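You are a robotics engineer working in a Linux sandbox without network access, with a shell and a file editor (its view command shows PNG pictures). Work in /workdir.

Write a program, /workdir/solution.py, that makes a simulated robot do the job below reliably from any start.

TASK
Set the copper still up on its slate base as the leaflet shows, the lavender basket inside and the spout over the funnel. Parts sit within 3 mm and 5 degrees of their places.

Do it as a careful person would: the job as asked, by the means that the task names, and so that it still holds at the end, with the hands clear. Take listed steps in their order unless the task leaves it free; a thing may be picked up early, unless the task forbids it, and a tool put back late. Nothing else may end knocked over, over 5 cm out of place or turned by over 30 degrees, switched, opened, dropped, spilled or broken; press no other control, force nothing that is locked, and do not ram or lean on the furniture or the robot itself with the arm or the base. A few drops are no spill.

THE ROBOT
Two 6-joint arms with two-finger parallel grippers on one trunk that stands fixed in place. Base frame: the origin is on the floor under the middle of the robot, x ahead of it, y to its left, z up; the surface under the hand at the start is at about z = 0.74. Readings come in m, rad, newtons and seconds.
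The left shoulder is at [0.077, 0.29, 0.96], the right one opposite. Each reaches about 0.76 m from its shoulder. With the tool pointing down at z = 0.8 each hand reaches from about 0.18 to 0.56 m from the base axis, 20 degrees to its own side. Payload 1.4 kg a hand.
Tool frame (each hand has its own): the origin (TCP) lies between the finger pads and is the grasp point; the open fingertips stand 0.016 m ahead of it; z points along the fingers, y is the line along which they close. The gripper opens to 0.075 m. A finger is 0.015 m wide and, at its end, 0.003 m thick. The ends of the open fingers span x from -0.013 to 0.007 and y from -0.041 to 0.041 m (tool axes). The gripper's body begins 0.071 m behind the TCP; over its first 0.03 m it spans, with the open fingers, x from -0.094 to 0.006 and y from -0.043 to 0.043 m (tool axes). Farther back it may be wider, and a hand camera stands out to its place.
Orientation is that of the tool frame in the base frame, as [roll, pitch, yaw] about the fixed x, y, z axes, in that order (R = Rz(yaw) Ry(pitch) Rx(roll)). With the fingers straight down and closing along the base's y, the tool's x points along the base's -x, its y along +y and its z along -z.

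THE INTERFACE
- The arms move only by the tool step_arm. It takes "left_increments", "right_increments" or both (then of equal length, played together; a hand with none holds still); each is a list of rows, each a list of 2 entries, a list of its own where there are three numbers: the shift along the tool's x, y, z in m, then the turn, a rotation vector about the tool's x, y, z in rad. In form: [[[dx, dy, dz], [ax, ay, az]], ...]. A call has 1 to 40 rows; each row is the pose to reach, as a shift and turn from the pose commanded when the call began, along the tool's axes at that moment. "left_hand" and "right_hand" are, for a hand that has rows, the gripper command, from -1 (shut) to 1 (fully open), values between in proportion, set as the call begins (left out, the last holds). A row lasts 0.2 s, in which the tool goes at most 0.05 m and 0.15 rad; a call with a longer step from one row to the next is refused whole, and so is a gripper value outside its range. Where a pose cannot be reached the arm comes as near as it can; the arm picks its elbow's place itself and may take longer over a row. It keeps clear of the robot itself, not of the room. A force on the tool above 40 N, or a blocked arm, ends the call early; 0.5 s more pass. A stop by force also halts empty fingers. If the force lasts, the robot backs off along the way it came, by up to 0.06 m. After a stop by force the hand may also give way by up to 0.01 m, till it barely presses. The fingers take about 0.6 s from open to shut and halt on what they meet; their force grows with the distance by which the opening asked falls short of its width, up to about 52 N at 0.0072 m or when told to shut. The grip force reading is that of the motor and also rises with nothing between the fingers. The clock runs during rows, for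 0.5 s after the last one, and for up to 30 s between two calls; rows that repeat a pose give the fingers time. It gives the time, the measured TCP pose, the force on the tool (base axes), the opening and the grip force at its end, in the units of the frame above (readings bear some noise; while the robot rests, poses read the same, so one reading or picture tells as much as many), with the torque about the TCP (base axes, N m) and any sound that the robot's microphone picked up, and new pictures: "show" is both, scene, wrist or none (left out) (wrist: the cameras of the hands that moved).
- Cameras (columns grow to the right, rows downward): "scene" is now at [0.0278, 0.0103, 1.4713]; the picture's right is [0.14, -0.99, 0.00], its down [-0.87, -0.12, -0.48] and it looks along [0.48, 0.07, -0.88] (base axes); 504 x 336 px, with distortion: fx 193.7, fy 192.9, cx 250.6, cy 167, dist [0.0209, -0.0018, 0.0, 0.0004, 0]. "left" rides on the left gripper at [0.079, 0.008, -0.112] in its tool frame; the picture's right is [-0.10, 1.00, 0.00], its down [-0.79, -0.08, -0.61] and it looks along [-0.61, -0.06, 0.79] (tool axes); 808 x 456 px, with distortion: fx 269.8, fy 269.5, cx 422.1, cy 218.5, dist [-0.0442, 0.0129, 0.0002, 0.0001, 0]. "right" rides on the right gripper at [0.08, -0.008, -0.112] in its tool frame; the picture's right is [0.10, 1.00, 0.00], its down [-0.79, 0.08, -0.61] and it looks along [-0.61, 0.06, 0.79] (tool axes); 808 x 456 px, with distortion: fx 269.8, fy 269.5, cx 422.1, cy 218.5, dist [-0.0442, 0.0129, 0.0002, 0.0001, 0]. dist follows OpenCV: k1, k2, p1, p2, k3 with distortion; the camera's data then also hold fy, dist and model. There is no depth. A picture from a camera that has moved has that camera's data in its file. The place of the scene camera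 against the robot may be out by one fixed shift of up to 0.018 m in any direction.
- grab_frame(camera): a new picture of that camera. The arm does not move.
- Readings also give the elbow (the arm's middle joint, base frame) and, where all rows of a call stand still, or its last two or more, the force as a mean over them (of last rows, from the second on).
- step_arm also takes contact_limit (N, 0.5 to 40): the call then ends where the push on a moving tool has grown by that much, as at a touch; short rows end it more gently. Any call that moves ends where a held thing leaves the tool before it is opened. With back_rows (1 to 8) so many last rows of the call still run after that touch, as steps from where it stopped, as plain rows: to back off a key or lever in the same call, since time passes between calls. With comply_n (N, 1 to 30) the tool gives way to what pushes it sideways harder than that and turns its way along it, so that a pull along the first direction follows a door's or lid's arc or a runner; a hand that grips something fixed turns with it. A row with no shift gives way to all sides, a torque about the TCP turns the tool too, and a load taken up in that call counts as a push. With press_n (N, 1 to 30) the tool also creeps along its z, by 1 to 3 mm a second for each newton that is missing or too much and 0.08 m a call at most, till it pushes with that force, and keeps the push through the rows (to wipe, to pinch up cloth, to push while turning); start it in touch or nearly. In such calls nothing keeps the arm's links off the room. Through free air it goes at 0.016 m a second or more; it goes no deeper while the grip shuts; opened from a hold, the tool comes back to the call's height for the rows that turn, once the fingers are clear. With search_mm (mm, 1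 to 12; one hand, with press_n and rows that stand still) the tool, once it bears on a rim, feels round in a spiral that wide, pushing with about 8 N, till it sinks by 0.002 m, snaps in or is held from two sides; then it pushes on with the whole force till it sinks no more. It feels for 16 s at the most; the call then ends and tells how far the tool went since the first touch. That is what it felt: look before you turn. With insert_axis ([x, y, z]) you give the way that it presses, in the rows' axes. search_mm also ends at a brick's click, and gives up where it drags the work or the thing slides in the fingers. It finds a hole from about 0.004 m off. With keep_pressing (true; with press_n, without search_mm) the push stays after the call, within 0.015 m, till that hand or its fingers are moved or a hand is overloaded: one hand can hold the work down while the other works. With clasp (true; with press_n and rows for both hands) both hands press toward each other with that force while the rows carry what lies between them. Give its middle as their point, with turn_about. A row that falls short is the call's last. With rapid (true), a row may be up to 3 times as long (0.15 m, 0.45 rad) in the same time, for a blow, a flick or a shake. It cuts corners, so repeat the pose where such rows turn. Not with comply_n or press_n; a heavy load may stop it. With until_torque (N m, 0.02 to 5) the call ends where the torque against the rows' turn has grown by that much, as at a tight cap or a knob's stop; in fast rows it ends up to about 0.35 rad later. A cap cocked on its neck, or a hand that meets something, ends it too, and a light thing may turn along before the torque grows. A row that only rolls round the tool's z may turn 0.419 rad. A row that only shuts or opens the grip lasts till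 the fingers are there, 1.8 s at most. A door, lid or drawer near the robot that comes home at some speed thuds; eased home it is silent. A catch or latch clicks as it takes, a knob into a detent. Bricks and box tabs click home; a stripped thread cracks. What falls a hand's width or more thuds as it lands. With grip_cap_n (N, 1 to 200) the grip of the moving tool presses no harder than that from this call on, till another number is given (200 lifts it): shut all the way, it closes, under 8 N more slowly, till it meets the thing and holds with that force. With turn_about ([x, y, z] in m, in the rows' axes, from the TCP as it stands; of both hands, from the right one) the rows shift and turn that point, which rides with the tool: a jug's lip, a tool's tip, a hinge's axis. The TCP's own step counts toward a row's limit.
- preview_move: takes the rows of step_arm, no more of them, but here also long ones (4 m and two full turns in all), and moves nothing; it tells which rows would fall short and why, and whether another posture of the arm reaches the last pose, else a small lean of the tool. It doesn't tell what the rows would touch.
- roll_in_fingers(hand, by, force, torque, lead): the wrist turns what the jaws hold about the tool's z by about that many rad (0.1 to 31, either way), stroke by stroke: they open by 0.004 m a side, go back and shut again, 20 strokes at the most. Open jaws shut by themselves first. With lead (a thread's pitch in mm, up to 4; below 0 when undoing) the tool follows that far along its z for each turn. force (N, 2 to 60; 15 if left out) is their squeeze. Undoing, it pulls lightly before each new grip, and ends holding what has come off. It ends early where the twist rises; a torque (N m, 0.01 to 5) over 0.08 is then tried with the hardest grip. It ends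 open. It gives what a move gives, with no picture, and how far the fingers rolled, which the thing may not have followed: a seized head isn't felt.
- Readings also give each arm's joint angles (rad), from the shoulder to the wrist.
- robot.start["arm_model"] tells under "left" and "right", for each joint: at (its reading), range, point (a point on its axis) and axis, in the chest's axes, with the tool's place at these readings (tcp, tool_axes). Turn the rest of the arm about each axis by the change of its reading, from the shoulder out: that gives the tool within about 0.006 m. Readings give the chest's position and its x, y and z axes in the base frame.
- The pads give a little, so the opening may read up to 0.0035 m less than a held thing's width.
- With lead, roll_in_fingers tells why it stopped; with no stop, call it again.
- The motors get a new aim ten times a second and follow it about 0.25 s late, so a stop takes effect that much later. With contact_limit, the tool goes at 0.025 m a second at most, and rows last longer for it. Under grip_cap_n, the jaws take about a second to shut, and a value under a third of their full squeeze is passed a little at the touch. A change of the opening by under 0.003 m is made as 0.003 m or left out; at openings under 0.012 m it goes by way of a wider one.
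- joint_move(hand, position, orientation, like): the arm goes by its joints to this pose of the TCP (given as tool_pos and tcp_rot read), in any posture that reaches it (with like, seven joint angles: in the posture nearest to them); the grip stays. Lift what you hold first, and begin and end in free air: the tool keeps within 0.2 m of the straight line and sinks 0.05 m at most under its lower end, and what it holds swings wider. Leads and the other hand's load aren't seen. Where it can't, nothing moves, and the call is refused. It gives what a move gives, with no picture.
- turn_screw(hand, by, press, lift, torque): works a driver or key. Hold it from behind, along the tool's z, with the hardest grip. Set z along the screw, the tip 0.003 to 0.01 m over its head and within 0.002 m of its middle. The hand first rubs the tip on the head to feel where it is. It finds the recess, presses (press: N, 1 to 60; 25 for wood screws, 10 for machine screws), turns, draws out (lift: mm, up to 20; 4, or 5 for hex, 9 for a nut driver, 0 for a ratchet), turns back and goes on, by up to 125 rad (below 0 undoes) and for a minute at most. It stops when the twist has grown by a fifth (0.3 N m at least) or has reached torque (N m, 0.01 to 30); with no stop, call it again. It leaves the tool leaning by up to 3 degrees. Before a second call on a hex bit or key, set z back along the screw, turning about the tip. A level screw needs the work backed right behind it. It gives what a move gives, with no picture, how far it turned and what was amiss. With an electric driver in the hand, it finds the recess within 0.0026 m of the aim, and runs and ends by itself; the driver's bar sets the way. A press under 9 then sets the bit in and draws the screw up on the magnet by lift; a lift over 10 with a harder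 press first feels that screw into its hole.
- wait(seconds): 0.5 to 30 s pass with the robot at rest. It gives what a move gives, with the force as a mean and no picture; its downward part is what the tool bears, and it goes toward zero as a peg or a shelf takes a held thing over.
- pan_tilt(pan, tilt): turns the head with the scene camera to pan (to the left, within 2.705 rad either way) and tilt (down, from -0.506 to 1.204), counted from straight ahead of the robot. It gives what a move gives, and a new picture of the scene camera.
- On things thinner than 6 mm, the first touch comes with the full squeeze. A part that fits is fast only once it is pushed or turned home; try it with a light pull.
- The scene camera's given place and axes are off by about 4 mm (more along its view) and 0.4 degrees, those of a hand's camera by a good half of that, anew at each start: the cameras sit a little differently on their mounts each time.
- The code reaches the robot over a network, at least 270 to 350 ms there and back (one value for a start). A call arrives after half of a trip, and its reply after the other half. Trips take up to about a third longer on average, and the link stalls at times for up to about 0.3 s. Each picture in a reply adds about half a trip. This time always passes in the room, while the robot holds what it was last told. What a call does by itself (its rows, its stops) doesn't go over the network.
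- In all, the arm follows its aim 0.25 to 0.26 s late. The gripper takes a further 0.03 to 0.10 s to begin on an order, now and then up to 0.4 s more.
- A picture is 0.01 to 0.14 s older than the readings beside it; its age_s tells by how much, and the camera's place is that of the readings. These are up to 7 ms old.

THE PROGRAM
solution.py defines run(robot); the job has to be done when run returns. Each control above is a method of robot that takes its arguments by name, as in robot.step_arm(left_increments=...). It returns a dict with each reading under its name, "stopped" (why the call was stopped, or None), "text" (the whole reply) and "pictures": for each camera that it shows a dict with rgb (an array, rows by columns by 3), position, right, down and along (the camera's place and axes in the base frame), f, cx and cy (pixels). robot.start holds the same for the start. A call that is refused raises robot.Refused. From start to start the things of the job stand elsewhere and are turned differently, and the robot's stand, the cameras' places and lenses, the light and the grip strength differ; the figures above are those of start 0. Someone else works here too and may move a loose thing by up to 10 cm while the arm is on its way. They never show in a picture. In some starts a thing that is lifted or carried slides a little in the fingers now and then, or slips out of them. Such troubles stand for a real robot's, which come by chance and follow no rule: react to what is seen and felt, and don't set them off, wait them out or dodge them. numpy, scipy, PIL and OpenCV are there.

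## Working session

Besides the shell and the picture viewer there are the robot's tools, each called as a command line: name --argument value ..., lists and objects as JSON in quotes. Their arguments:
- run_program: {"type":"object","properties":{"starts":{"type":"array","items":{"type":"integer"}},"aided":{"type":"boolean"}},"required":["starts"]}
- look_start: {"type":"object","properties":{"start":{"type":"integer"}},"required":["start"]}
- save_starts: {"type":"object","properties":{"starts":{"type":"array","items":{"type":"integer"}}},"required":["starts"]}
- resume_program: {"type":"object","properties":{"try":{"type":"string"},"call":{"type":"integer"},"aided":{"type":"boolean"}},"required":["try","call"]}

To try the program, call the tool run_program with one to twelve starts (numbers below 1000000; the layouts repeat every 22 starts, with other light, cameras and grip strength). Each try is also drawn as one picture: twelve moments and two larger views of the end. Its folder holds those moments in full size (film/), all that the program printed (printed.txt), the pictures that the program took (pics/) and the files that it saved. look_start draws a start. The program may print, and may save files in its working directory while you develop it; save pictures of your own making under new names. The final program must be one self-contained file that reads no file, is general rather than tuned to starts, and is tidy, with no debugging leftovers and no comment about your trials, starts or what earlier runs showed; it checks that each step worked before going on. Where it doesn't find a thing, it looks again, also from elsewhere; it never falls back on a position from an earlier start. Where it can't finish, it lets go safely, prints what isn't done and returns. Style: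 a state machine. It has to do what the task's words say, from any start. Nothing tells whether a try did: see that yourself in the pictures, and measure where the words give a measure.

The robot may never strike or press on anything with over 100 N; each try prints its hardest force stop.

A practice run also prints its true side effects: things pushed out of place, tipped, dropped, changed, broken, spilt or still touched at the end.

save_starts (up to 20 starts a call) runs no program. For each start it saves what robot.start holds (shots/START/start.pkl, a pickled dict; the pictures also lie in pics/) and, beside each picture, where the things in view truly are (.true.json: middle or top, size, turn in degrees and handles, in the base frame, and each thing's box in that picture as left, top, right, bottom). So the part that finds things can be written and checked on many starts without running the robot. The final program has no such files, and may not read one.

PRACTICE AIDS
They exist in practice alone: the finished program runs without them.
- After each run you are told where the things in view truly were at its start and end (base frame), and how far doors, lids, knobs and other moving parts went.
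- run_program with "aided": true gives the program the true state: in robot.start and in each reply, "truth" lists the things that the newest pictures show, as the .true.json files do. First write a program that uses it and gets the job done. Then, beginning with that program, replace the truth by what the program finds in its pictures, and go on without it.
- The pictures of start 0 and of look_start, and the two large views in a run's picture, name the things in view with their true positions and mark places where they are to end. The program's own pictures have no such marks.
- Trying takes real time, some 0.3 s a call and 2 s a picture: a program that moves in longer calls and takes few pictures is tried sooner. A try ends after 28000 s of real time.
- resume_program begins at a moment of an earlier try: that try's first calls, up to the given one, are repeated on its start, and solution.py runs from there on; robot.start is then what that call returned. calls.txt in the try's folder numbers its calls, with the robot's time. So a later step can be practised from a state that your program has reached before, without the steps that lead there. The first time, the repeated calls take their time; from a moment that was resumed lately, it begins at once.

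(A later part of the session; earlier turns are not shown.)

```bash
cd /workdir && cat src/50_find.py
```

```text
# ---------------------------------------------------------------- finding things

TONES = {  # brightness, redness and blueness against the table: their means and spreads
    "copper": ((-0.7, 0.46, -0.32), (0.7, 0.15, 0.27)), "brass": ((-0.65, 0.19, -0.6), (0.7, 0.11, 0.24)),
    "iron": ((-1.4, 0, 0.1), (0.42, 0.12, 0.17)), "slate": ((-0.52, -0.1, 0.16), (0.28, 0.055, 0.075)),
    "glass": ((-0.42, -0.29, 0.42), (0.35, 0.14, 0.15)), "lavender": ((-0.5, 0.13, 0.66), (0.4, 0.09, 0.18)),
    "white": ((-0.25, -0.03, 0.14), (0.6, 0.06, 0.065)), "navy": ((-0.6, -0.07, 0.3), (0.5, 0.09, 0.12)),
    "oak": ((-0.3, 0.13, -0.17), (0.45, 0.055, 0.075)), "paper": ((-0.5, -0.1, 0.2), (0.5, 0.08, 0.09)),
    "cork": ((-0.55, 0.19, -0.2), (0.5, 0.055, 0.085)), "table": ((-0.15, 0.01, 0.0), (0.45, 0.05, 0.055))}
TONED_LIKE = {"steel": "white"}
FIXTURES = ("base", "block")
ROUND = ("burner", "boiler", "basket", "dome", "flask", "funnel", "thermometer")
NEARLY_ROUND = ("wide stand", "tall stand", "pot")
LARGE = ("block", "boiler", "pot", "dome", "wide stand", "tall stand", "burner", "basket", "flask")
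SMALL = ("pipe", "thermometer", "funnel")
LONG = ("block", "pipe", "thermometer")
TABLE_AREA = ((0.1, -0.58), (0.88, 0.74))


def likeness(tones, stuff):
    mean, spread = np.float32(TONES[TONED_LIKE.get(stuff, stuff)])
    return np.exp(-0.5 * np.square((tones - mean) / spread) @ np.ones(3, np.float32))


def toned(mesh):
    """Those stuffs of a mesh that have a known colour."""
    return sorted(set(mesh.stuff) & {*TONES, *TONED_LIKE})


def explain(view, obstacles, bare_places):
    """Notes where a view shows the colours of the table, of known things also in shade, or of paper beyond the bare table."""
    tones, tile = view.tones(), 16 * MM * np.array([(-1, -1, 0), (1, -1, 0), (1, 1, 0), (-1, 1, 0)])
    beyond = ndimage.maximum_filter(1 - view.mask(bare_places[:, None] + tile), 9)
    view.usual = np.maximum(likeness(tones, "table"), beyond * np.maximum(likeness(tones, "paper"), likeness(tones, "white")))
    for mesh, M in obstacles:
        for stuff in toned(mesh):
            there = view.mask(apply(M, mesh.quads[mesh.stuff == stuff])) > 0
            lit = np.maximum(likeness(tones[there], stuff), likeness(tones[there] + np.float32([0.6, 0, 0]), stuff))
            view.usual[there] = np.maximum(view.usual[there], lit)


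def lying(mesh, R, height=TABLE_Z):
    """The mesh turned by R, its centre over the origin and its lowest point at a height."""
    return pose(R, (*-(R @ mesh.centre)[:2], height - (mesh.corners @ R[2]).min()))


@functools.cache
def resting_rolls(name):
    """The rolls about its x axis at which a thing can rest on the table, the likeliest first."""
    if name in FIXTURES:
        return [0.0]
    if name == "pipe":
        return [91 * DEG, -91 * DEG]
    mesh, rolls = MESHES[name], np.arange(181 if name == "funnel" else 150) * DEG
    height = -((mesh.corners - mesh.mass_centre)[:, 1:] @ (np.sin(rolls), np.cos(rolls))).min(0)
    stable = rolls[(height == ndimage.minimum_filter1d(height, 11)) & (rolls != 149 * DEG)]
    stable = list(stable) + [-roll for roll in stable if name == "pot" and roll > 0]
    return sorted(stable, key=abs)[name == "thermometer":]


def likely_rolls(name):
    """The resting rolls, and those of the pipe when it leans on something."""
    return resting_rolls(name) + [roll * DEG for roll in (0, 60, -60, 30, -30) if name == "pipe"]


def levelled(name, M):
    """The same pose; a round part that leans is spun so that its x axis is level."""
    if name in ROUND and np.hypot(*M[2, :2]) > 0.05:
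        return M @ pose(rot_z(heading(M[2, :2]) - np.pi / 2))
    return M


class Volume:
    """For each stuff and each point of a grid over the table: the share of the views that show it there."""

    CELL, LEVEL, LEVELS = 4 * MM, 9 * MM, 11
    LOW_CLUTTER = 0.085

    def __init__(self, views=(), obstacles=()):
        (x0, y0), (x1, y1) = TABLE_AREA
        self.origin = np.array([x0, y0, TABLE_Z + 3 * MM])
        self.shape = (self.LEVELS, int((x1 - x0) / self.CELL), int((y1 - y0) / self.CELL))
        level, row, column = np.indices(self.shape).reshape(3, -1)
        self.points = np.float32(self.origin + np.column_stack([row * self.CELL, column * self.CELL, level * self.LEVEL]))
        self.coarse = np.ravel_multi_index((level - level % 2, row - row % 2, column - column % 2), self.shape)
        self.places = self.points[:self.shape[1] * self.shape[2], :2]
        self.sums = {stuff: np.zeros(self.shape, np.float32) for stuff in TONES}
        self.total = np.full(self.shape, 0.3, np.float32)
        self.on_table, self.barred = np.ones(self.shape[1:], bool), np.zeros(self.shape[1:], bool)
        for view in views:
            self.add(view, obstacles)

    def add(self, view, obstacles):
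        uv, seen = map(np.concatenate, zip(*map(view.sees, np.array_split(self.points, 24))))
        tested = seen & (self.coarse == np.arange(len(seen)))
        tested[tested] = ~in_sight(view.eye, self.points[tested], obstacles)
        seen = np.flatnonzero(seen & ~tested[self.coarse])
        weight = np.minimum(0.3 ** 2 / np.square(self.points[seen] - np.float32(view.eye)).sum(1), 1)
        tones, usual = view.tones(uv[seen]), sample(view.usual, uv[seen])
        self.total.ravel()[seen] += weight
        for stuff, sums in self.sums.items():
            likes = np.maximum(likeness(tones, stuff), usual)
            sums.ravel()[seen] += weight * (likes if stuff == "table" else likes - usual)

    def share(self, stuff):
        return self.sums[stuff] / self.total

    def table_edges(self):
        """The x of the table's near edge and the y of its right edge."""
        bare, (xs, ys) = self.share("table")[0], self.places.T.reshape((2,) + self.shape[1:])
        xs, ys = xs[:, 0], ys[0]
        near = xs[np.argmax(np.percentile(bare[:, (ys > -0.15) & (ys < 0.5)], 70, axis=1) > 0.5)]
        along = np.percentile(bare[(xs > near + 0.01) & (xs < near + 0.45)], 80, axis=0)
        step = ndimage.gaussian_filter1d(along, 1.5, order=1) * (ndimage.minimum_filter1d(along, 9) < 0.55)
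        beyond = np.maximum.accumulate(ndimage.uniform_filter1d(along, 7)) < 0.65
        return near, ys[np.argmax(step * ndimage.maximum_filter1d(beyond, 9))]

    def keep_to_table(self, near, right):
        self.on_table = (self.places > (near - 15 * MM, right - 15 * MM)).all(1).reshape(self.shape[1:])

    def footprint(self, mesh, M, margin=8 * MM):
        near = np.flatnonzero(np.linalg.norm(self.places - apply(M, mesh.centre)[:2], axis=1) < mesh.radius)
        free = np.ones(self.shape[1:], bool)
        free.ravel()[near] = np.isnan(mesh.tops(M, self.places[near])[0])
        return (ndimage.distance_transform_edt(free) * self.CELL <= margin) & ~free.all()

    def bar_vessels(self, world):
        """Rules out the places that known things with a bottom take up."""
        for name in set(world.known()) & {*ROUND, "pot"}:
            if world.things[name].holder is None:
                self.barred |= self.footprint(MESHES[name], world.things[name].pose, 0)

    def large_things(self, world):
        """The cells under large things other than the known ones."""
        covered = (self.share("table")[0] < 0.25) & self.on_table
        for thing in world.things.values():
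            if thing.pose is not None:
                covered &= ~self.footprint(thing.mesh, thing.pose, (20 if thing.name in SMALL else 8) * MM)
        return ndimage.binary_opening(covered, np.ones((15, 15)))

    def clutter(self, covered):
        """The heights of large things that are no parts: sheets at the back lean away, the rest are low."""
        labels, rows = ndimage.label(covered)[0], np.arange(self.shape[1])[:, None]
        behind = covered & np.isin(labels, labels[-12:])
        front = ndimage.median_filter(np.where(behind.any(0), behind.argmax(0), len(rows)), 45)
        paper = (self.share("paper")[0] * ((rows >= front) & (rows < front + 15))).sum(0) / 15
        front = np.where(ndimage.grey_closing(paper, 25) > 0.2, front, len(rows))
        depth = np.maximum(rows + 1 - ndimage.minimum_filter1d(front, 3), 0) * self.CELL
        return np.maximum(np.minimum(1.9 * depth, 0.28), self.LOW_CLUTTER * (covered & ~behind))

    def probes(self, mesh, M):
        """Points in a thing's faces and on the table beside it, each with a stuff to look for and a weight."""
        random = np.random.default_rng(0)
        shown = mesh.area * np.clip(mesh.normal @ M[2, :3] + 0.8, 0, 1)
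        face = random.choice(len(shown), 1500, p=shown / shown.sum())
        mix = random.dirichlet(np.ones(4) / 2, len(face))
        points = apply(M, np.einsum("nk,nkd->nd", mix, mesh.quads[face]) - 1.5 * MM * mesh.normal[face])
        stuff = np.array([TONED_LIKE.get(s, s) for s in mesh.stuff[face]])
        usable = (points[:, 2] < self.origin[2] + self.LEVELS * self.LEVEL) & np.isin(stuff, list(TONES))
        kinds, counts = np.unique(stuff[usable], return_counts=True)
        bearing = random.uniform(0, 2 * np.pi, len(points))
        beside = (points[:, :2] + 16 * MM * np.column_stack([np.cos(bearing), np.sin(bearing)]))[usable]
        beside = beside[np.isnan(mesh.tops(M, beside)[0]) & (cKDTree(points[:, :2]).query(beside)[0] > 7 * MM)]
        probes = []
        for kind, weight in zip(kinds, counts ** 0.7 / (counts ** 0.7).sum()):
            inner = points[usable & (stuff == kind)][:int(80 * weight) + 3]
            outer = random.permutation(beside)[:int(40 * weight) + 3]
            for sought, within, without in ((kind, 1.0, -0.6), ("table", -0.5, 0.4)):
                probes += [(p[:2], p[2], sought, within * weight / len(inner)) for p in inner]
                probes += [(p, TABLE_Z, sought, without * weight / len(outer)) for p in outer]
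        return probes

    def peaks(self, mesh, M, yaws, count):
        """The places where a thing, resting as M and turned to one of the yaws, best matches the colours."""
        probes = self.probes(mesh, M)
        pad = int(max(np.linalg.norm(probe[0]) for probe in probes) / self.CELL) + 2
        shares = {stuff: np.where(self.barred, np.float32(0.5 * (stuff == "table")), self.share(stuff))
                  for stuff in {probe[2] for probe in probes}}
        padded = {stuff: np.pad(share, ((0, 0), (pad, pad), (pad, pad)), "edge") for stuff, share in shares.items()}
        scores = np.repeat(np.float32((self.on_table & ~self.barred) - 1.0)[None], len(yaws), 0)
        for score, yaw in zip(scores, yaws):
            R = rot_z(yaw)[:2, :2] / self.CELL
            for xy, z, stuff, weight in probes:
                i, j = np.round(R @ xy).astype(int) + pad
                level = min(max(round((z - self.origin[2]) / self.LEVEL), 0), self.LEVELS - 1)
                score += np.float32(weight) * padded[stuff][level, i:i + self.shape[1], j:j + self.shape[2]]
        found = []
        for _ in range(count):
            k, i, j = np.unravel_index(scores.argmax(), scores.shape)
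            found.append((scores[k, i, j], pose(rot_z(yaws[k]), (*self.origin[:2] + (i * self.CELL, j * self.CELL), 0)) @ M))
            scores[np.abs(wrap(yaws - yaws[k])) < 35 * DEG, max(i - 4, 0):i + 5, max(j - 4, 0):j + 5] = -1
        return found

    def blobs(self, mesh, near):
        """The spots on the table that have most of a mesh's colours over them; those near some place count more."""
        levels, size = slice(int(1.2 * mesh.radius / self.LEVEL) + 1), mesh.radius / 2.5 / self.CELL
        own = np.max([self.share(TONED_LIKE.get(stuff, stuff))[levels] for stuff in toned(mesh)], 0).mean(0)
        own *= self.on_table & ~self.barred
        score = ndimage.gaussian_filter(own, size) - 0.7 * ndimage.gaussian_filter(own, 2 * size)
        tops = np.flatnonzero((score == ndimage.maximum_filter(score, 15)) & (score > 0.04))
        score = score.ravel()[tops] / (0.4 + np.linalg.norm(self.places[tops] - near[:2], axis=1))
        return [np.r_[self.places[k], TABLE_Z] for k in tops[np.argsort(-score)[:2]]]


def candidates(volume, name, rolls, heights=(TABLE_Z,)):
    """Likely poses of a thing: the best of each way of resting first, then the others."""
    mesh, found = MESHES[name], []
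    for roll, height in itertools.product(rolls, heights):
        standing = abs(np.sin(roll)) < 0.01
        span = 1 if standing and name in ROUND + ("pot",) else 90 if standing and "stand" in name else 360
        yaws = np.arange(0, span, 6 if mesh.radius > 0.08 else 15) * DEG
        peaks = volume.peaks(mesh, lying(mesh, rot_x(roll), height), yaws, 8)
        found += [(score - 0.04 * rank + (rank == 0), M) for rank, (score, M) in enumerate(peaks)]
    yield from [M for _, M in sorted(found, key=lambda entry: -entry[0])][:24]


def tumbled(world, views, name, spot):
    """Poses of a thing in any attitude, lying about at a spot, that best match the edges and colours."""
    mesh, found = MESHES[name], []
    k = np.arange(200 if name in ROUND else 300)
    attitudes = rot_z(2.4 * k) @ rot_x(np.arccos(np.linspace(1, 0 if "stand" in name else -1, len(k)))) @ rot_z(k)
    shifts = np.mgrid[-40:41:5, -40:41:5, -6:19:6].reshape(3, -1).T * MM
    views = best_views(world, views, name, shift(*spot), 4)
    owns = [np.maximum(np.max([likeness(view.tones(), stuff) for stuff in toned(mesh)], 0) - view.usual, 0) for view in views]
    for R in attitudes:
        M, merits = shift(*spot[:2]) @ lying(mesh, R, spot[2]), np.zeros(len(shifts))
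        for view, own in zip(views, owns):
            outline = world.outline(view, name, M, 8)
            if len(outline.only(outline.rim)):
                uv, step = view.project(outline.points + shifts[:, None])[0], 3 * outline.normal
                near = 1 / (1 + (view.distance_to_edge(uv, outline.normal) / 2.5) ** 2)
                merits += (near - 0.4 + sample(own, uv - step) - sample(own, uv + step)).sum(1)
        found.append((merits.max(), shift(*shifts[merits.argmax()]) @ M))
    found = [M for merit, M in sorted(found, key=lambda entry: -entry[0]) if merit > 0]
    for _ in range(6):
        yield from found[:1]
        found = [M for M in found if angle_between(M[:3, 2], found[0][:3, 2]) > 20 * DEG]


def racked(world, name):
    """The poses in which a small part may stand in the holes of the oak block."""
    block = world.things["block"].pose
    if block is None or name not in SMALL:
        return []
    if name == "pipe":
        return [block @ shift(HOLES[0] * MM - 0.14, 0, 0.045)]
    return [block @ shift(x * MM, 0, 0.006) for x in HOLES]


def best_views(world, views, name, M, count):
    """The views that show most of a thing, and from nearest by."""
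    corners, obstacles = MESHES[name].corners, world.obstacles(but=name)
    points, worth = apply(M, corners[::len(corners) // 40 + 1]), []
    for view in views:
        seen = in_sight(view.eye, points[view.sees(points)[1]], obstacles).sum() / len(points)
        worth.append(seen ** 2 / np.linalg.norm(view.eye - points.mean(0)))
    return [views[k] for k in np.argsort(worth)[::-1][:count] if worth[k] > 0.1]


def colour_match(world, views, name):
    """How well the pixels just within a thing's rim have the tones of its stuffs."""
    values = []
    for view in views:
        outline = world.outline(view, name)
        tones = view.tones(outline.uv - 1.7 * outline.normal)
        for stuff in toned(MESHES[name]):
            values += list(likeness(tones[outline.rim & (outline.stuff == stuff)], stuff))
    return np.mean(values) if values else 0.0


def best_spin(world, views, name, spins=np.arange(-30, 31, 1.5) * DEG):
    """The turn about its axis that best puts a nearly round thing's legs or spout on edges, and whether it stands out."""
    if name not in NEARLY_ROUND:
        return 0.0, False
    thing, merits = world.things[name], np.zeros(len(spins))
    for k, view in itertools.product(range(len(spins)), views):
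        outline = world.outline(view, name, world.in_room(thing, view) @ pose(rot_z(spins[k])))
        if len(outline.only(~outline.round)):
            within, beside = (likeness(view.tones(outline.uv + step * outline.normal), outline.stuff[0]) for step in (-1.5, 2))
            merits[k] += (1 / (1 + (view.distance_to_edge(outline.uv, outline.normal) / 1.5) ** 2) - 0.4 + within - beside).sum()
    spin = spins[merits.argmax()]
    return spin, merits.max() > merits[np.abs(spins - spin) > 4 * DEG].max(initial=0) + 5


def settle(world, name, slack=3 * MM, topple=4 * DEG):
    """Sets a thing down at its fitted pose, firmly if it rests on the table in one of its usual ways."""
    mesh, M = MESHES[name], levelled(name, world.things[name].pose)
    low = apply(M, mesh.corners)[:, 2].min() - TABLE_Z
    for roll in resting_rolls(name):
        if name in FIXTURES or (angle_between(M[2, :3], rot_x(roll)[2]) < topple and abs(low) < 3 * MM):
            M = shift(*apply(M, mesh.centre)[:2]) @ lying(mesh, rot_z(heading(M[:3, 0])) @ rot_x(roll))
            tip = (0.1 if abs(np.sin(roll)) < 0.01 else 0.7) * DEG
            return world.put(name, M, [slack, slack, 0.3 * MM, tip, tip, 10 * DEG], about=mesh.centre)
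    world.put(name, M, [slack] * 3 + [10 * DEG] * 3, about=mesh.centre)


def end_for_end(name, M):
    """The pose of a long thing that covers the same place the other way round."""
    axis, point = ((0.142, 0, 0.99), np.array([73, 0, 15.5]) * MM) if name == "pipe" else (M[2, :3], MESHES[name].centre)
    return M @ shift(*point) @ pose(turn(np.pi * unit(np.array(axis)))) @ shift(*-point)


def locate(world, views, name, poses, plenty=1.0):
    """Tries poses for a thing against the views till one scores plenty. Keeps the best and gives its score, or 0."""
    def attempt(M):
        chosen = best_views(world, views, name, M, 5)
        if not chosen:
            return 0.0, M
        world.put(name, M, spread, about=mesh.centre)
        world.fit(chosen, [name], (3, 2), search=True)
        share, count = world.support(chosen, name)
        result = share * min(1, count / 40) + 0.5 * colour_match(world, chosen, name), world.things[name].pose
        world.restore(before)
        return result

    mesh, before, best = MESHES[name], world.snapshot(), (0.0, np.eye(4))
    spread = [5 * MM, 5 * MM, 0.3 * MM, 0.1 * DEG, 0.1 * DEG, 4 * DEG] if name in FIXTURES else \
        [3.5 * MM, 3.5 * MM, 3 * MM, 6 * DEG, 6 * DEG, (4 if mesh.radius > 0.08 else 12) * DEG]
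    for tried, M in enumerate(poses):
        best = max(best, attempt(M), key=lambda entry: entry[0])
        if best[0] > plenty + 0.15 * (tried < 2):
            break
    for _ in range(2):
        if 0.5 < best[0] < 1.15:
            others = [best[1], end_for_end(name, best[1])][:1 + (name in LONG)]
            best = max(best, *map(attempt, others), key=lambda entry: entry[0])
    if best[0] < (0.72 if name in FIXTURES else 0.92 if name in SMALL else 0.8):
        return 0.0
    world.things[name].pose, world.things[name].holder = best[1], None
    chosen = best_views(world, views, name, best[1], 8)
    if name in NEARLY_ROUND:
        spin, _ = best_spin(world, chosen[:6], name, np.arange(0, 360 if name == "pot" else 90, 3) * DEG)
        world.things[name].pose = best[1] @ pose(rot_z(spin))
    settle(world, name)
    world.fit(chosen, [name], (3, 2, 1.5))
    return best[0]


def locate_base(world, views):
    """Finds the base in pictures of arms that are not yet calibrated, and calibrates them on it."""
    before, best = world.snapshot(), (0.0, None)
    for M in candidates(Volume(views), "base", [0.0]):
        for M in (M, M @ pose(rot_z(np.pi))):
            world.put("base", M, [10 * MM, 10 * MM, 0.3 * MM, 0.1 * DEG, 0.1 * DEG, 3.5 * DEG])
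            chosen = best_views(world, views, "base", M, 4)
            merit = sum(align(world, view, ["base"], 0.7) for view in chosen) / 4
            if merit > best[0]:
                best = merit, world.snapshot(), chosen
            world.restore(before)
        if best[0] > 0.8:
            break
    if best[0] < 0.4:
        return False
    world.restore(best[1])
    left = [view for view in best_views(world, views, "base", world.things["base"].pose, len(views)) if view not in best[2]]
    for _ in range(2):
        left = [view for view in left if not align(world, view, ["base"], 0.7)]
    return True


def fit_afresh(world, views):
    """One fit of both arms and all known things to all views, free of the order in which they were found."""
    names = world.known()
    world.covariance = linalg.block_diag(world.first_covariance, *(np.diag(Calibration.PLAY ** 2) for _ in world.views))
    for name in names:
        settle(world, name, 0.2)
    moved = [arm.values - arm.USUAL for arm in world.arms.values()] + [np.zeros(6 * len(MESHES))] + [v.play for v in world.views]
    world.fit(views, names, (3, 2, 2, 1.5), fingers=True, moved=np.concatenate(moved))


def align(world, view, names, least):
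    """Fits one view to known things. Gives the share of their rims on edges, or 0 and no change below the least."""
    before = world.snapshot()
    world.fit([view], names, search=True)
    shares, counts = np.transpose([world.support([view], name) for name in names])
    share = shares @ counts / max(counts.sum(), 40)
    if share < least:
        world.restore(before)
    return share if share >= least else 0.0


def misfits(world, view, name):
    """Whether a view shows that a thing is not as estimated; of the pot, its turn counts too."""
    share, count = world.support([view], name)
    spin, plain = best_spin(world, [view], name) if name == "pot" and count >= 30 else (0.0, False)
    return count >= 30 and (share < 0.5 or plain and abs(spin) > 3.5 * DEG)


def gone(world, view, name):
    """Whether a good part of a thing should show, and does not even by its colour."""
    return world.support([view], name)[1] >= 50 and colour_match(world, [view], name) < 0.4


def refit(world, views, name):
    """Fits one thing by itself, with ever more slack while it fits poorly. Tells whether it was found."""
    thing, before = world.things[name], world.snapshot()
    best, looseness = (-1.0,), np.repeat([2.2 * MM, 4 * DEG], 3)
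    if thing.holder is None and apply(thing.pose, thing.mesh.corners)[:, 2].min() < TABLE_Z + 3 * MM:
        looseness[2:5] /= 10
    for slack in (0, 1, 2.5):
        world.restore(before)
        if slack:
            world.put(name, thing.pose, slack * looseness, thing.holder, thing.mesh.centre)
        world.fit(views, [name], search=True)
        spin, plain = best_spin(world, views, name)
        if plain and abs(spin) > 2 * DEG:
            spread = [0.7 * MM] * 3 + [0.7 * DEG, 0.7 * DEG, 2 * DEG]
            world.put(name, thing.pose @ pose(rot_z(spin)), spread, thing.holder, thing.mesh.centre)
            world.fit(views, [name], (2, 1.5))
        share, count = world.support(views, name)
        if count < 30 and not slack:
            return True
        merit = share * min(1, count / 30) - 0.14 * (slack > 0)
        if merit > best[0]:
            best = merit, world.snapshot()
        if best[0] > 0.75:
            break
    found = best[0] > 0.48
    world.restore(best[1] if found else before)
    return found
```

```bash
cd /workdir && sed -n 1,300p src/80_job.py
```

```text
# ---------------------------------------------------------------- the job

SURVEY = {  # x, y, z of the tool, then yaw, pitch and roll in degrees
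    "left": ((0.25, 0.45, 1.0, 10, 0, 5), (0.32, 0.28, 0.94, 20, -15, 0), (0.26, 0.04, 0.96, 35, -10, 30),
             (0.33, 0.08, 0.97, -30, 0, 0), (0.5, 0.07, 0.98, -25, 50, 100), (0.47, 0.22, 0.95, 50, 15, 65),
             (0.48, 0.31, 0.95, -85, -5, 30), (0.47, 0.45, 0.96, 20, 12, 0)),
    "right": ((0.28, -0.32, 1.0, 0, 0, 0), (0.29, -0.24, 0.95, 80, 20, 80), (0.32, -0.18, 0.93, -40, -25, -25),
              (0.26, -0.08, 0.97, 45, -5, 40), (0.46, -0.08, 0.94, 15, 10, 15), (0.46, -0.12, 0.95, 45, 55, -95),
              (0.44, -0.28, 0.95, 85, -15, -25), (0.51, -0.31, 0.94, -10, 10, -30))}
ANY_WAY, ASIDE = ("seat", "table", "air"), ("table",)
POINTING = ("pot", "pipe")


class Job:
    """The state machine. Each state is a method that gives the next one."""

    MOST_SETBACKS, MOST_LOOKS, PLAIN_MATCH = 10, 32, 1.2
    NEAR_ENOUGH, TRUE_ENOUGH = 2.2 * MM, 3.2 * DEG
    SPRING = 0.55 * MM  # by which a soft arm reaches farther as it sets its load down

    def __init__(self, robot):
        self.world = World()
        self.things = self.world.things
        self.room = Room(self.world)
        self.planner = Planner(self.world, self.room)
        self.arms = {hand: Arm(robot, self.room, hand) for hand in HANDS}
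        self.agenda = None
        self.setbacks = collections.Counter()
        self.missing, self.carries = {}, 0
        self.move = self.aim = self.last_view = None

    def run(self):
        state = self.survey
        while state is not None:
            state = self.enter(state)

    def enter(self, state):
        try:
            return state()
        except Trouble as trouble:
            print(f"{self.name}: {trouble}")
            self.setbacks[self.name] += 1
            if state in (self.approach, self.grasp, self.lift, self.carry, self.lower, self.set_down) and not self.missing:
                self.planner.mishaps[self.arm.hand].append(self.aim)
                self.world.jolt(self.things, 1 * MM)
            return self.recover if self.setbacks[self.name] <= self.MOST_SETBACKS else self.give_up

    @property
    def name(self):
        return self.agenda[0][0] if self.agenda else "the still"

    @property
    def part(self):
        return self.things[self.name]

    @property
    def arm(self):
        return self.arms[self.move.hand]

    @property
    def giver(self):
        """The hand that holds the part still for the other one, or None."""
        return self.world.steady and self.world.steady.hand

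    # ------------------------------------------------------------ seeing

    def observe(self, arm, earlier=(), retake=True, slack=1.0):
        """Fits an arm's new picture, and notes the things that are not where they were thought to be.

        A picture that doesn't fit is taken again; if several things seem off, with more slack for the arm.
        """
        world = self.world
        view = self.last_view = world.admit(arm.view(), earlier, slack)
        world.age()
        before, doubtful = world.snapshot(), {self.name} & set(world.known())
        for _ in range(2):
            world.restore(before)
            sure = [name for name in world.known() if name not in doubtful]
            world.fit([view], sure, fingers=arm.held() is None, search=True)
            wrong = {name for name in sure if self.things[name].holder is None and misfits(world, view, name)}
            doubtful |= wrong
            if not wrong:
                break
        if retake and doubtful - {self.name} and ("base" in doubtful or not self.missing):
            world.restore(before)
            arm.stay(picture=True)
            return self.observe(arm, earlier, False, 3.5 if len(doubtful - {self.name}) > 1 else 1.0)
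        for name in sorted(doubtful, key=lambda name: (name != self.name, name)):
            if name != self.name and self.missing:
                break  # what is missing may stand in front of it
            if not refit(world, [view], name) and (name == self.name or gone(world, view, name)):
                self.missing[name] = world.in_room(self.things[name])[:3, 3]
        for each in world.views:
            each.calibration.play = each.play.copy()
        for each in self.arms.values():
            each.refresh()
        return view

    def look_at(self, places, weights, earlier=(), across=np.zeros(3)):
        """Takes a picture of some weighted places, from elsewhere than the earlier views."""
        options = []
        for arm in self.arms.values():
            if arm.hand != self.giver:
                with self.room.arms_parked([other(arm.hand)] if self.giver is None else []):
                    worth, tool = self.planner.lookout(arm.hand, places, weights, arm.gap, arm.load(), earlier, across)
                options.append((worth * (0.3 if arm.held() is not None else 1.0 if arm.parked() else 1.4), arm, tool))
        _, arm, tool = max(options, key=lambda option: option[0])
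        if self.giver is None:
            self.arms[other(arm.hand)].park()
        arm.travel(tool, picture=True)
        return self.observe(arm, earlier)

    def examine(self, names, earlier=()):
        """Takes another picture of some known parts; of one that points somewhere, not from its side."""
        places = np.vstack([apply(self.world.in_room(self.things[name]), landmarks(name)) for name in names])
        across = self.world.in_room(self.things[names[0]])[:3, 1] * (names[0] in POINTING)
        return self.look_at(places, np.ones(len(places)), earlier, across)

    def measure(self, name):
        """Fits a part that should be in its seat afresh, to pictures from two sides."""
        views = [self.examine([name], [self.last_view])]
        views.append(self.examine([name], views))
        self.suppose_seated(name, self.things[name].pose, 2 * MM)
        self.missing.pop(name, None)
        if not refit(self.world, views, name):
            self.missing[name] = self.things[name].centre()

    def find_spout(self):
        """Looks at the seated pot till a picture shows where its spout points."""
        views = []
        while len(views) < 4 and not self.missing and not best_spin(self.world, views[-1:], "pot")[1]:
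            views.append(self.examine(["pot"], views))

    def suppose_seated(self, name, M, spread):
        """Takes a part to stand upright at the height of its seat, between the pose M and its place."""
        tip, place = (2.5 if name == "funnel" else 0.5) * DEG, self.place(name)[:3, 3]
        seated = pose(rot_z(heading(M[:3, 0])), (*(M[:2, 3] + place[:2]) / 2, place[2]))
        self.world.put(name, seated, [spread, spread, 0.5 * MM, tip, tip, 1.5 * DEG])

    def find_all(self, names, volume, views):
        for name in names:
            poses = racked(self.world, name), candidates(volume, name, likely_rolls(name) if name in SMALL else [0.0])
            if not locate(self.world, views, name, itertools.chain(*poses)):
                self.missing[name] = apply(next(candidates(volume, name, resting_rolls(name)[:1])), MESHES[name].centre)
            elif name not in ("block", "pipe"):
                volume.barred |= volume.footprint(MESHES[name], self.things[name].pose)

    def map_table(self, views):
        """Finds the table's edges, the large parts, then the small ones between them, and what else stands there."""
        fit_afresh(self.world, views)
        views = [view for view in views if not misfits(self.world, view, "base")]
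        volume = Volume(views)
        self.room.near_edge, self.room.right_edge = volume.table_edges()
        volume.keep_to_table(self.room.near_edge, self.room.right_edge)
        volume.barred |= volume.footprint(MESHES["base"], self.things["base"].pose)
        self.find_all(LARGE, volume, views)
        between = Volume(views, self.world.obstacles())
        between.on_table = volume.on_table
        between.barred = ndimage.binary_dilation(volume.large_things(self.world), iterations=2)
        between.bar_vessels(self.world)
        self.find_all(SMALL, between, views)
        fit_afresh(self.world, views)
        self.room.set_clutter(volume.clutter(volume.large_things(self.world)))
        for arm in self.arms.values():
            arm.refresh()

    def seek(self, name):
        """Looks for a thing round its last place, then wherever the table has not yet been seen well.

        Where it matches less than plainly, it is looked at again.
        """
        world, thing, views, volume = self.world, self.things[name], [], Volume()
        at_seat = name in SEATS and np.linalg.norm((self.place(name)[:3, 3] - self.missing[name])[:2]) < 0.1
        seats = [self.place(name)] if at_seat else []
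        guesses, sighted = seats + [thing.pose] * (thing.pose is not None), False
        volume.keep_to_table(self.room.near_edge, self.room.right_edge)
        volume.barred, thing.pose, thing.holder = self.room.heights > Volume.LOW_CLUTTER, None, None
        volume.bar_vessels(world)
        places = self.room.open_places(Volume.LOW_CLUTTER) + 25 * MM * Z
        places = np.vstack([places[places[:, 0] < 0.72], self.missing[name]])
        doubt = np.exp(-np.linalg.norm((places - places[-1])[:, :2], axis=1) / 0.06) + 0.01
        doubt[-1] += 8 * at_seat
        while len(views) < self.MOST_LOOKS:
            for _ in range(2):
                with self.room.wary_of(self.missing, [(thing.mesh, shift(z=z) @ M) for M in guesses for z in (0, 12 * MM)]):
                    view = self.look_at(places, doubt, views)
                views.append(view)
                explain(view, world.obstacles(view), self.room.open_places(0))
                volume.add(view, world.obstacles(view))
                doubt *= 1 - 0.75 * np.sqrt(sharpness(view.camera, places)) * in_sight(view.eye, places, world.obstacles(view))
            resting = candidates(volume, name, likely_rolls(name), (TABLE_Z, TABLE_Z + 18 * MM))
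            others = (tumbled(world, views, name, spot) for spot in [M[:3, 3] for M in seats] + volume.blobs(thing.mesh, places[-1]))
            score = locate(world, views, name, itertools.chain(guesses, racked(world, name), resting, *others), self.PLAIN_MATCH)
            if score > self.PLAIN_MATCH or score and sighted:
                self.room.set_clutter(self.room.heights * (volume.barred | ~volume.footprint(thing.mesh, thing.pose, 25 * MM)))
                del self.missing[name]
                return
            if score:
                guesses, sighted, places[-1], doubt[-1] = guesses + [thing.pose], True, thing.centre(), 50
                thing.pose = None
        raise Trouble(f"the {name} is nowhere to be seen")

    def seek_missing(self):
        while self.missing:
            self.seek(next(iter(self.missing)))

    # ------------------------------------------------------------ places

    def place(self, name):
        return self.things["base"].pose @ SEATS[name].pose

    def mouth(self, name):
        """The point in a part's upper opening to aim at: its middle, shifted a little to where it should be."""
        middle = apply(self.things[name].pose, MESHES[name].corners[:, 2].max() * Z)[:2]
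        way = self.place(name)[:2, 3] - middle
        return middle + unit(way) * min(np.linalg.norm(way), 0.7 * MM)

    def seat_for(self, goal):
        """The part's place, shifted to suit what carries it, and with the goal's turn if that is free."""
        ideal, support = self.place(self.name), SEATS[self.name].support
        R = ideal[:3, :3] @ rot_z(nearest_like_spin(self.name, heading(goal[:3, 0]) - heading(ideal[:3, 0])))
        if support == "base":
            return pose(R, ideal[:3, 3])
        spot = self.mouth(support)
        if self.name == "pipe":
            far = self.mouth("pot")
            R = rot_z(heading(far - spot))
            spot = (spot + far) / 2 - 0.07 * R[:2, 0]
        return pose(R, (*spot, ideal[2, 3]))

    def sits_right(self, name, grace=0.0):
        thing = self.things[name]
        if thing.pose is None or thing.holder is not None or name in self.missing:
            return False
        off = inverse(self.place(name)) @ thing.pose
        yaw = heading(off[:3, 0])
        angle = max(angle_between(off[:3, 2], Z), abs(wrap(yaw - nearest_like_spin(name, yaw))))
        middle = thing.mesh.centre * (name == "pipe", 0, 1)
        miss = (apply(off, middle) - middle) * ((0.6, 0.6, 1) if SEATS[name].support == "base" else 1)  # a ring holds these
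        return np.linalg.norm(miss) < self.NEAR_ENOUGH * (1 + grace) and angle < self.TRUE_ENOUGH * (1 + grace)

    def done(self):
        return [name for name in SEATS if self.agenda is not None and (name, ANY_WAY) not in self.agenda]

    def disturbed(self):
        """The parts that were seated and no longer seem to be."""
        return [name for name in self.done() if not self.sits_right(name, 0.25 + 0.12 * self.setbacks[name])]

    def headroom(self, M, least):
        """The rise, from a least one on, at which the part at a pose is free of all around it."""
        for rise in least + np.arange(0, 60, 5) * MM:
            points = apply(shift(z=rise) @ M, self.part.mesh.spheres[:, :3])
            if self.room.distances(points, 0, [self.name]).min() > 11 * MM:
                return rise
        return least

    def farthest_back(self, arm, tool, gap):
        """The pose straight back from a grasp that gives the best overview, if the arm can get there."""
        distances = STANDOFF + np.arange(-1, 7) * 12 * MM
        stops = tool @ pose(p=-np.outer(distances, Z))
        margin, clearance = arm.calibration.solve(stops)[1], self.room.clearances(arm.hand, stops, gap, [self.name])[:, 1:].min(1)
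        free = np.where(distances > STANDOFF, (margin > 0.06) & (clearance > 8 * MM), margin > 0)
        return stops[max(np.cumprod(free).sum() - 1, 0)]

    # ------------------------------------------------------------ states

    def survey(self):
        """Pictures the table from both hands, calibrates the arms and finds everything."""
        views = []
        for arm in self.arms.values():
            arm.swing(PARK[arm.hand])
        for aside in (0.0, 0.03):
            for arm in self.arms.values():
                for x, y, z, *angles in SURVEY[arm.hand]:
                    with contextlib.suppress(Trouble):
                        arm.swing(pose(pointing_down(*np.radians(angles)), (x - aside, y + aside, z)), picture=True)
                        views.append(self.world.admit(arm.view(), views))
                arm.swing(PARK[arm.hand])
            if locate_base(self.world, views):
                self.map_table(views)
                return self.take_stock
        raise Trouble("the slate base is nowhere to be seen")

    def take_stock(self):
        """Finds what the survey missed, and notes the parts that have to be brought out before the still is built."""
        self.seek_missing()
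        self.agenda = [(name, ANY_WAY) for name in SEATS]
        for name in SEATS:
            self.things[name].pose = levelled(name, self.things[name].pose)
            step = self.planner.time_to_fetch(name)
            if step is not None:
                self.agenda.insert(self.agenda.index((step, ANY_WAY)), (name, ASIDE))
        return self.plan

    def plan(self):
        """Chooses the next move."""
        self.seek_missing()
        if self.giver is None and self.disturbed():
            return self.go_back
        if not self.agenda:
```

```bash
cd /workdir && sed -n 301,570p src/80_job.py
```

```text
            return self.inspect
        ways = self.agenda[0][1] if self.giver is None else ANY_WAY[:2]
        if ways == ANY_WAY and self.sits_right(self.name):
            self.agenda.pop(0)
            return self.plan
        self.part.pose = levelled(self.name, self.part.pose)
        self.move = self.planner.choose(self.name, self.place(self.name), ways, self.giver)
        if self.move is not None:
            return self.approach
        if ways == ASIDE and not self.sits_right(self.name, 3):
            self.agenda.pop(0)
            return self.plan
        self.examine([self.name])
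        raise Trouble("no grasp is within reach")

    def approach(self):
        """Comes up to the part in two stages, with a picture at each."""
        arm, grasp, planned = self.arm, self.move.grasp, self.part.pose
        self.aim = planned @ grasp["tool"]
        if self.giver is None:
            self.arms[other(arm.hand)].park()
        arm.travel(self.farthest_back(arm, self.aim, grasp["gap"]), grasp["gap"], picture=True)
        for near in (False, True):
            if near:
                arm.line(self.part.pose @ grasp["tool"] @ back(STANDOFF), 18 * MM, rest=2, picture=True)
            self.observe(arm)
            corners = self.part.mesh.corners
            moved = np.linalg.norm(apply(self.part.pose, corners) - apply(planned, corners), axis=1).max()
            if self.missing or moved > 7 * MM:
                raise Trouble("things are not as they were")
        return self.grasp

    def grasp(self):
        arm, grasp = self.arm, self.move.grasp
        goal = self.part.pose @ grasp["tool"]
        arm.line(goal, start=goal @ back(STANDOFF - 6 * MM))
        if np.linalg.norm(arm.miss(goal, FINGERTIP)) < 7 * MM:
            arm.home_in(goal, 1.0 * MM, FINGERTIP, 2)
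        if np.linalg.norm(arm.miss(goal, FINGERTIP)) > 3.5 * MM:
            depth = (FINGERTIP - apply(inverse(arm.tool) @ self.part.pose, grasp["point"]))[2]
            if depth < 0.5 * MM or np.linalg.norm(arm.miss(goal, FINGERTIP)) > 7 * MM:
                raise Trouble("the fingers met something")
            arm.relax()
        arm.grip(0.0)
        if not self.gripping(grasp["width"]):
            raise Trouble(f"the fingers shut to {arm.gap / MM:.0f} mm")
        M = inverse(arm.tool) @ self.part.pose
        M[1, 3] -= apply(M, grasp["point"])[1]
        self.world.put(self.name, M, np.r_[np.array([1, 0.6, 1]) * MM, np.array([1.5, 2.5, 1.5]) * DEG], arm.hand, grasp["point"])
        arm.refresh()
        self.carries = 0
        return self.lift

    def gripping(self, width):
        return max(width - 4.5 * MM, 1.5 * MM) < self.arm.gap < width + 3.5 * MM

    def lift(self):
        """Frees the part: from the other hand, or straight up from where it stood."""
        arm = self.arm
        if self.giver is not None:
            giver, self.world.steady = self.arms[self.giver], None
            giver.grip(giver.gap + 18 * MM)
            giver.line(giver.tool @ back(STANDOFF))
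            giver.park()
        else:
            arm.line(shift(z=self.headroom(self.world.in_room(self.part), 28 * MM)) @ arm.tool)
        return self.carry

    def carry(self):
        """Brings the part over its goal and looks at both."""
        arm = self.arm
        self.carries += 1
        for _ in range(3):
            if not self.gripping(self.move.grasp["width"]):
                raise Trouble("the part has left the fingers")
            grasp = self.move.grasp.copy()
            grasp["tool"] = inverse(self.part.pose)
            move = self.planner.outlet(arm.hand, self.name, grasp, self.move.goal, self.move.onto)
            if move is None:
                raise Trouble("the part can't be set down as it is held")
            self.move, self.aim = move, move.goal @ grasp["tool"]
            rise = {"seat": self.headroom(move.goal, SEATS[self.name].depth + 12 * MM), "table": 22 * MM, "air": 0}[move.onto]
            arm.travel(shift(z=rise) @ self.aim, picture=True)
            self.observe(arm)
            if self.missing:
                raise Trouble("things are not as they were")
            slid = offset(*(M @ shift(*grasp["point"]) for M in (inverse(grasp["tool"]), self.part.pose)))
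            if np.linalg.norm(slid[3:]) < 6 * DEG:
                break
        turn_unseen = self.name in POINTING and not best_spin(self.world, [self.last_view], self.name)[1]
        if self.move.onto == "seat" and (turn_unseen or self.carries > 1 or np.linalg.norm(slid[:3]) > 4 * MM):
            return self.sight
        return self.offer if self.move.onto == "air" else self.lower

    def sight(self):
        """Has the other hand look at the held part too, since one picture leaves its pose in doubt."""
        self.world.steady = self.last_view
        with contextlib.suppress(Trouble):
            self.examine([self.name], [self.last_view])
        self.world.steady = None
        self.arms[other(self.move.hand)].park()
        if self.missing:
            raise Trouble("things are not as they were")
        return self.lower

    def offer(self):
        """Holds the part still for the other hand."""
        self.world.steady = self.last_view
        self.world.put(self.name, self.world.in_room(self.part), np.repeat([1.5 * MM, 1 * DEG], 3), about=self.move.grasp["point"])
        self.arm.refresh()
        return self.plan

    def landing(self, short=0.0):
        """The tool's pose with the part at its goal, or short of it; and where in the tool frame the part comes to rest."""
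        goal = self.seat_for(self.move.goal) if self.move.onto == "seat" else self.move.goal
        goal = shift(*short * unit((SHOULDER[self.move.hand] - goal[:3, 3])[:2])) @ goal
        feet = np.array([(0, 0, 0), (0.14, 0, -0.025)])[:1 + (self.name == "pipe")]
        return goal @ inverse(self.part.pose), apply(self.part.pose, feet)

    def lower(self):
        """Lets the part straight down in stages, each of which makes up for the last one's miss."""
        arm, (tool, feet) = self.arm, self.landing()
        depth, tolerance = (SEATS[self.name].depth, 0.9 * MM) if self.move.onto == "seat" else (0, 2 * MM)
        arm.line(shift(z=depth + 7 * MM) @ tool, start=shift(z=max(arm.miss(tool, feet)[0, 2], 0)) @ tool)
        for height in np.linspace(depth + 4 * MM, 3 * MM, int(depth / (7 * MM)) + 2):
            stage = shift(z=height) @ tool
            arm.line(stage, 6 * MM)
            if height < depth and arm.miss(stage, feet)[:, 2].min() > 4 * MM:
                raise Trouble("it is caught on the rim of its seat")
            arm.home_in(stage, tolerance, feet, 4 if height > depth else 1)
        return self.centre if self.move.onto == "seat" else self.set_down

    def centre(self):
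        """Looks at the part just over its seat, and brings it to the middle."""
        self.arm.stay(picture=True)
        self.observe(self.arm)
        if self.missing:
            raise Trouble("things are not as they were")
        tool, feet = self.landing(self.SPRING)
        self.arm.home_in(shift(z=2.5 * MM) @ tool, 0.6 * MM, feet, 3)
        return self.set_down

    def set_down(self):
        arm, (tool, feet) = self.arm, self.landing(self.SPRING)
        for aim in (0.4 * MM, -3 * MM):  # a harder push would also shift the part sideways
            arm.line(shift(z=aim) @ tool, 6 * MM, free=False)
            height = arm.miss(tool, feet)[:, 2].mean()
            if height < 3 * MM:
                break
        if self.move.onto == "seat" and height > min(0.6 * SEATS[self.name].depth, 7 * MM):
            raise Trouble(f"it stays {height / MM:.0f} mm above its seat")
        return self.release

    def release(self):
        arm, gap, M = self.arm, self.move.grasp["gap"], self.world.in_room(self.part)
        arm.grip(gap)
        arm.relax()
        if self.move.onto == "seat":
            self.suppose_seated(self.name, M, 1.1 * MM)
            self.world.jolt([name for name in self.done() if SEATS[name].cover == self.name], 0.6 * MM)
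        else:
            self.part.pose, self.part.holder = M, None
            settle(self.world, self.name, 4 * MM, 25 * DEG)
        arm.refresh()
        arm.line(self.farthest_back(arm, arm.tool, gap), 14 * MM, rest=2, picture=True)
        self.observe(arm)
        return self.check

    def check(self):
        """Goes on if the part sits in its place, or lies where it was to wait."""
        if self.move.onto == "seat":
            grace = 0.12 * self.setbacks[self.name]
            if self.name == "pot":
                self.find_spout()
            if not self.sits_right(self.name, grace) and set(self.missing) <= {self.name}:
                self.measure(self.name)
            if not self.sits_right(self.name, grace):
                raise Trouble("it does not sit in its place")
        if self.move.onto == "seat" or self.agenda[0][1] == ASIDE:
            self.agenda.pop(0)
        else:
            self.setbacks[self.name] += 1
        return self.plan

    def go_back(self):
        """Looks again at a disturbed part, and if it is off, has all that covers it taken off and put on again."""
        chain = self.disturbed()[:1]
        self.measure(chain[0])
        if chain[0] not in self.disturbed() or self.missing:
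            return self.plan
        while SEATS[chain[-1]].cover in self.done():
            chain.append(SEATS[chain[-1]].cover)
        self.agenda[:0] = [(name, ASIDE) for name in chain[:0:-1] if self.sits_right(name, 4)] + [(name, ANY_WAY) for name in chain]
        self.setbacks[chain[0]] += 1
        raise Trouble(f"the {chain[0]} has left its place")

    def recover(self):
        """Gets the hands free and the picture of things right again after a setback."""
        if self.agenda is None:
            return self.give_up if self.room.heights is None else self.take_stock
        arm = self.arm if self.move is not None else None
        if arm is not None and arm.held() is not None:
            if self.gripping(self.move.grasp["width"]):
                arm.relax()
                arm.line(shift(z=self.headroom(self.world.in_room(self.part), 0)) @ arm.tool)
                self.missing.pop(self.name, None)
                self.seek_missing()
                if self.carries >= 2:
                    self.move = self.move._replace(goal=None, onto="table")
                return self.carry
            self.missing[self.name] = apply(self.world.in_room(self.part), self.part.mesh.centre)
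            self.part.pose = self.part.holder = None
            arm.refresh()
        if arm is not None and arm.hand != self.giver:
            arm.relax()
            arm.grip(self.move.grasp["gap"])
            if self.room.clearances(arm.hand, arm.tool[None], arm.gap).min() < 12 * MM:
                arm.line(arm.tool @ back(STANDOFF), rest=2, picture=True)
                self.observe(arm)
        return self.plan

    def inspect(self):
        """Looks the finished still over, and takes the hands away."""
        self.world.jolt(SEATS, 0.5 * MM)
        for names in (["boiler", "dome", "thermometer"], ["pot", "funnel", "flask"]):
            self.examine(names, [self.last_view])
            if self.missing or self.disturbed():
                return self.plan
        for arm in self.arms.values():
            arm.park()
        print("The still is set up.")
        return None

    def give_up(self):
        """Sets down what is in the hand, takes the hands away and tells what is left."""
        for arm in self.arms.values():
            with contextlib.suppress(Trouble):
                if arm.held() is not None:
                    self.missing.clear()
                    self.move = self.move._replace(goal=None, onto="table")
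                    for state in (self.carry, self.lower, self.set_down):
                        state()
            with contextlib.suppress(Trouble):
                if arm.held() is not None or arm.hand == self.giver:
                    arm.grip(FULL_GAP)
                    arm.line(arm.tool @ back(STANDOFF))
                arm.park()
        print("Not done: " + ", ".join(name for name in SEATS if name not in self.done() or name in self.disturbed()))


def landmarks(name):
    """The points of a part that a picture should show; of the pot, its spout."""
    centres = MESHES[name].spheres[:, :3]
    return centres[centres[:, 0] > 50 * MM] if name == "pot" else centres[::4]


def nearest_like_spin(name, yaw):
    """Of the turns about its axis that leave a part the same, the nearest to a yaw."""
    period = np.pi / 2 if "stand" in name else 2 * np.pi
    return yaw if name in ROUND else period * np.round(yaw / period)


def run(robot):
    Job(robot).run()
```

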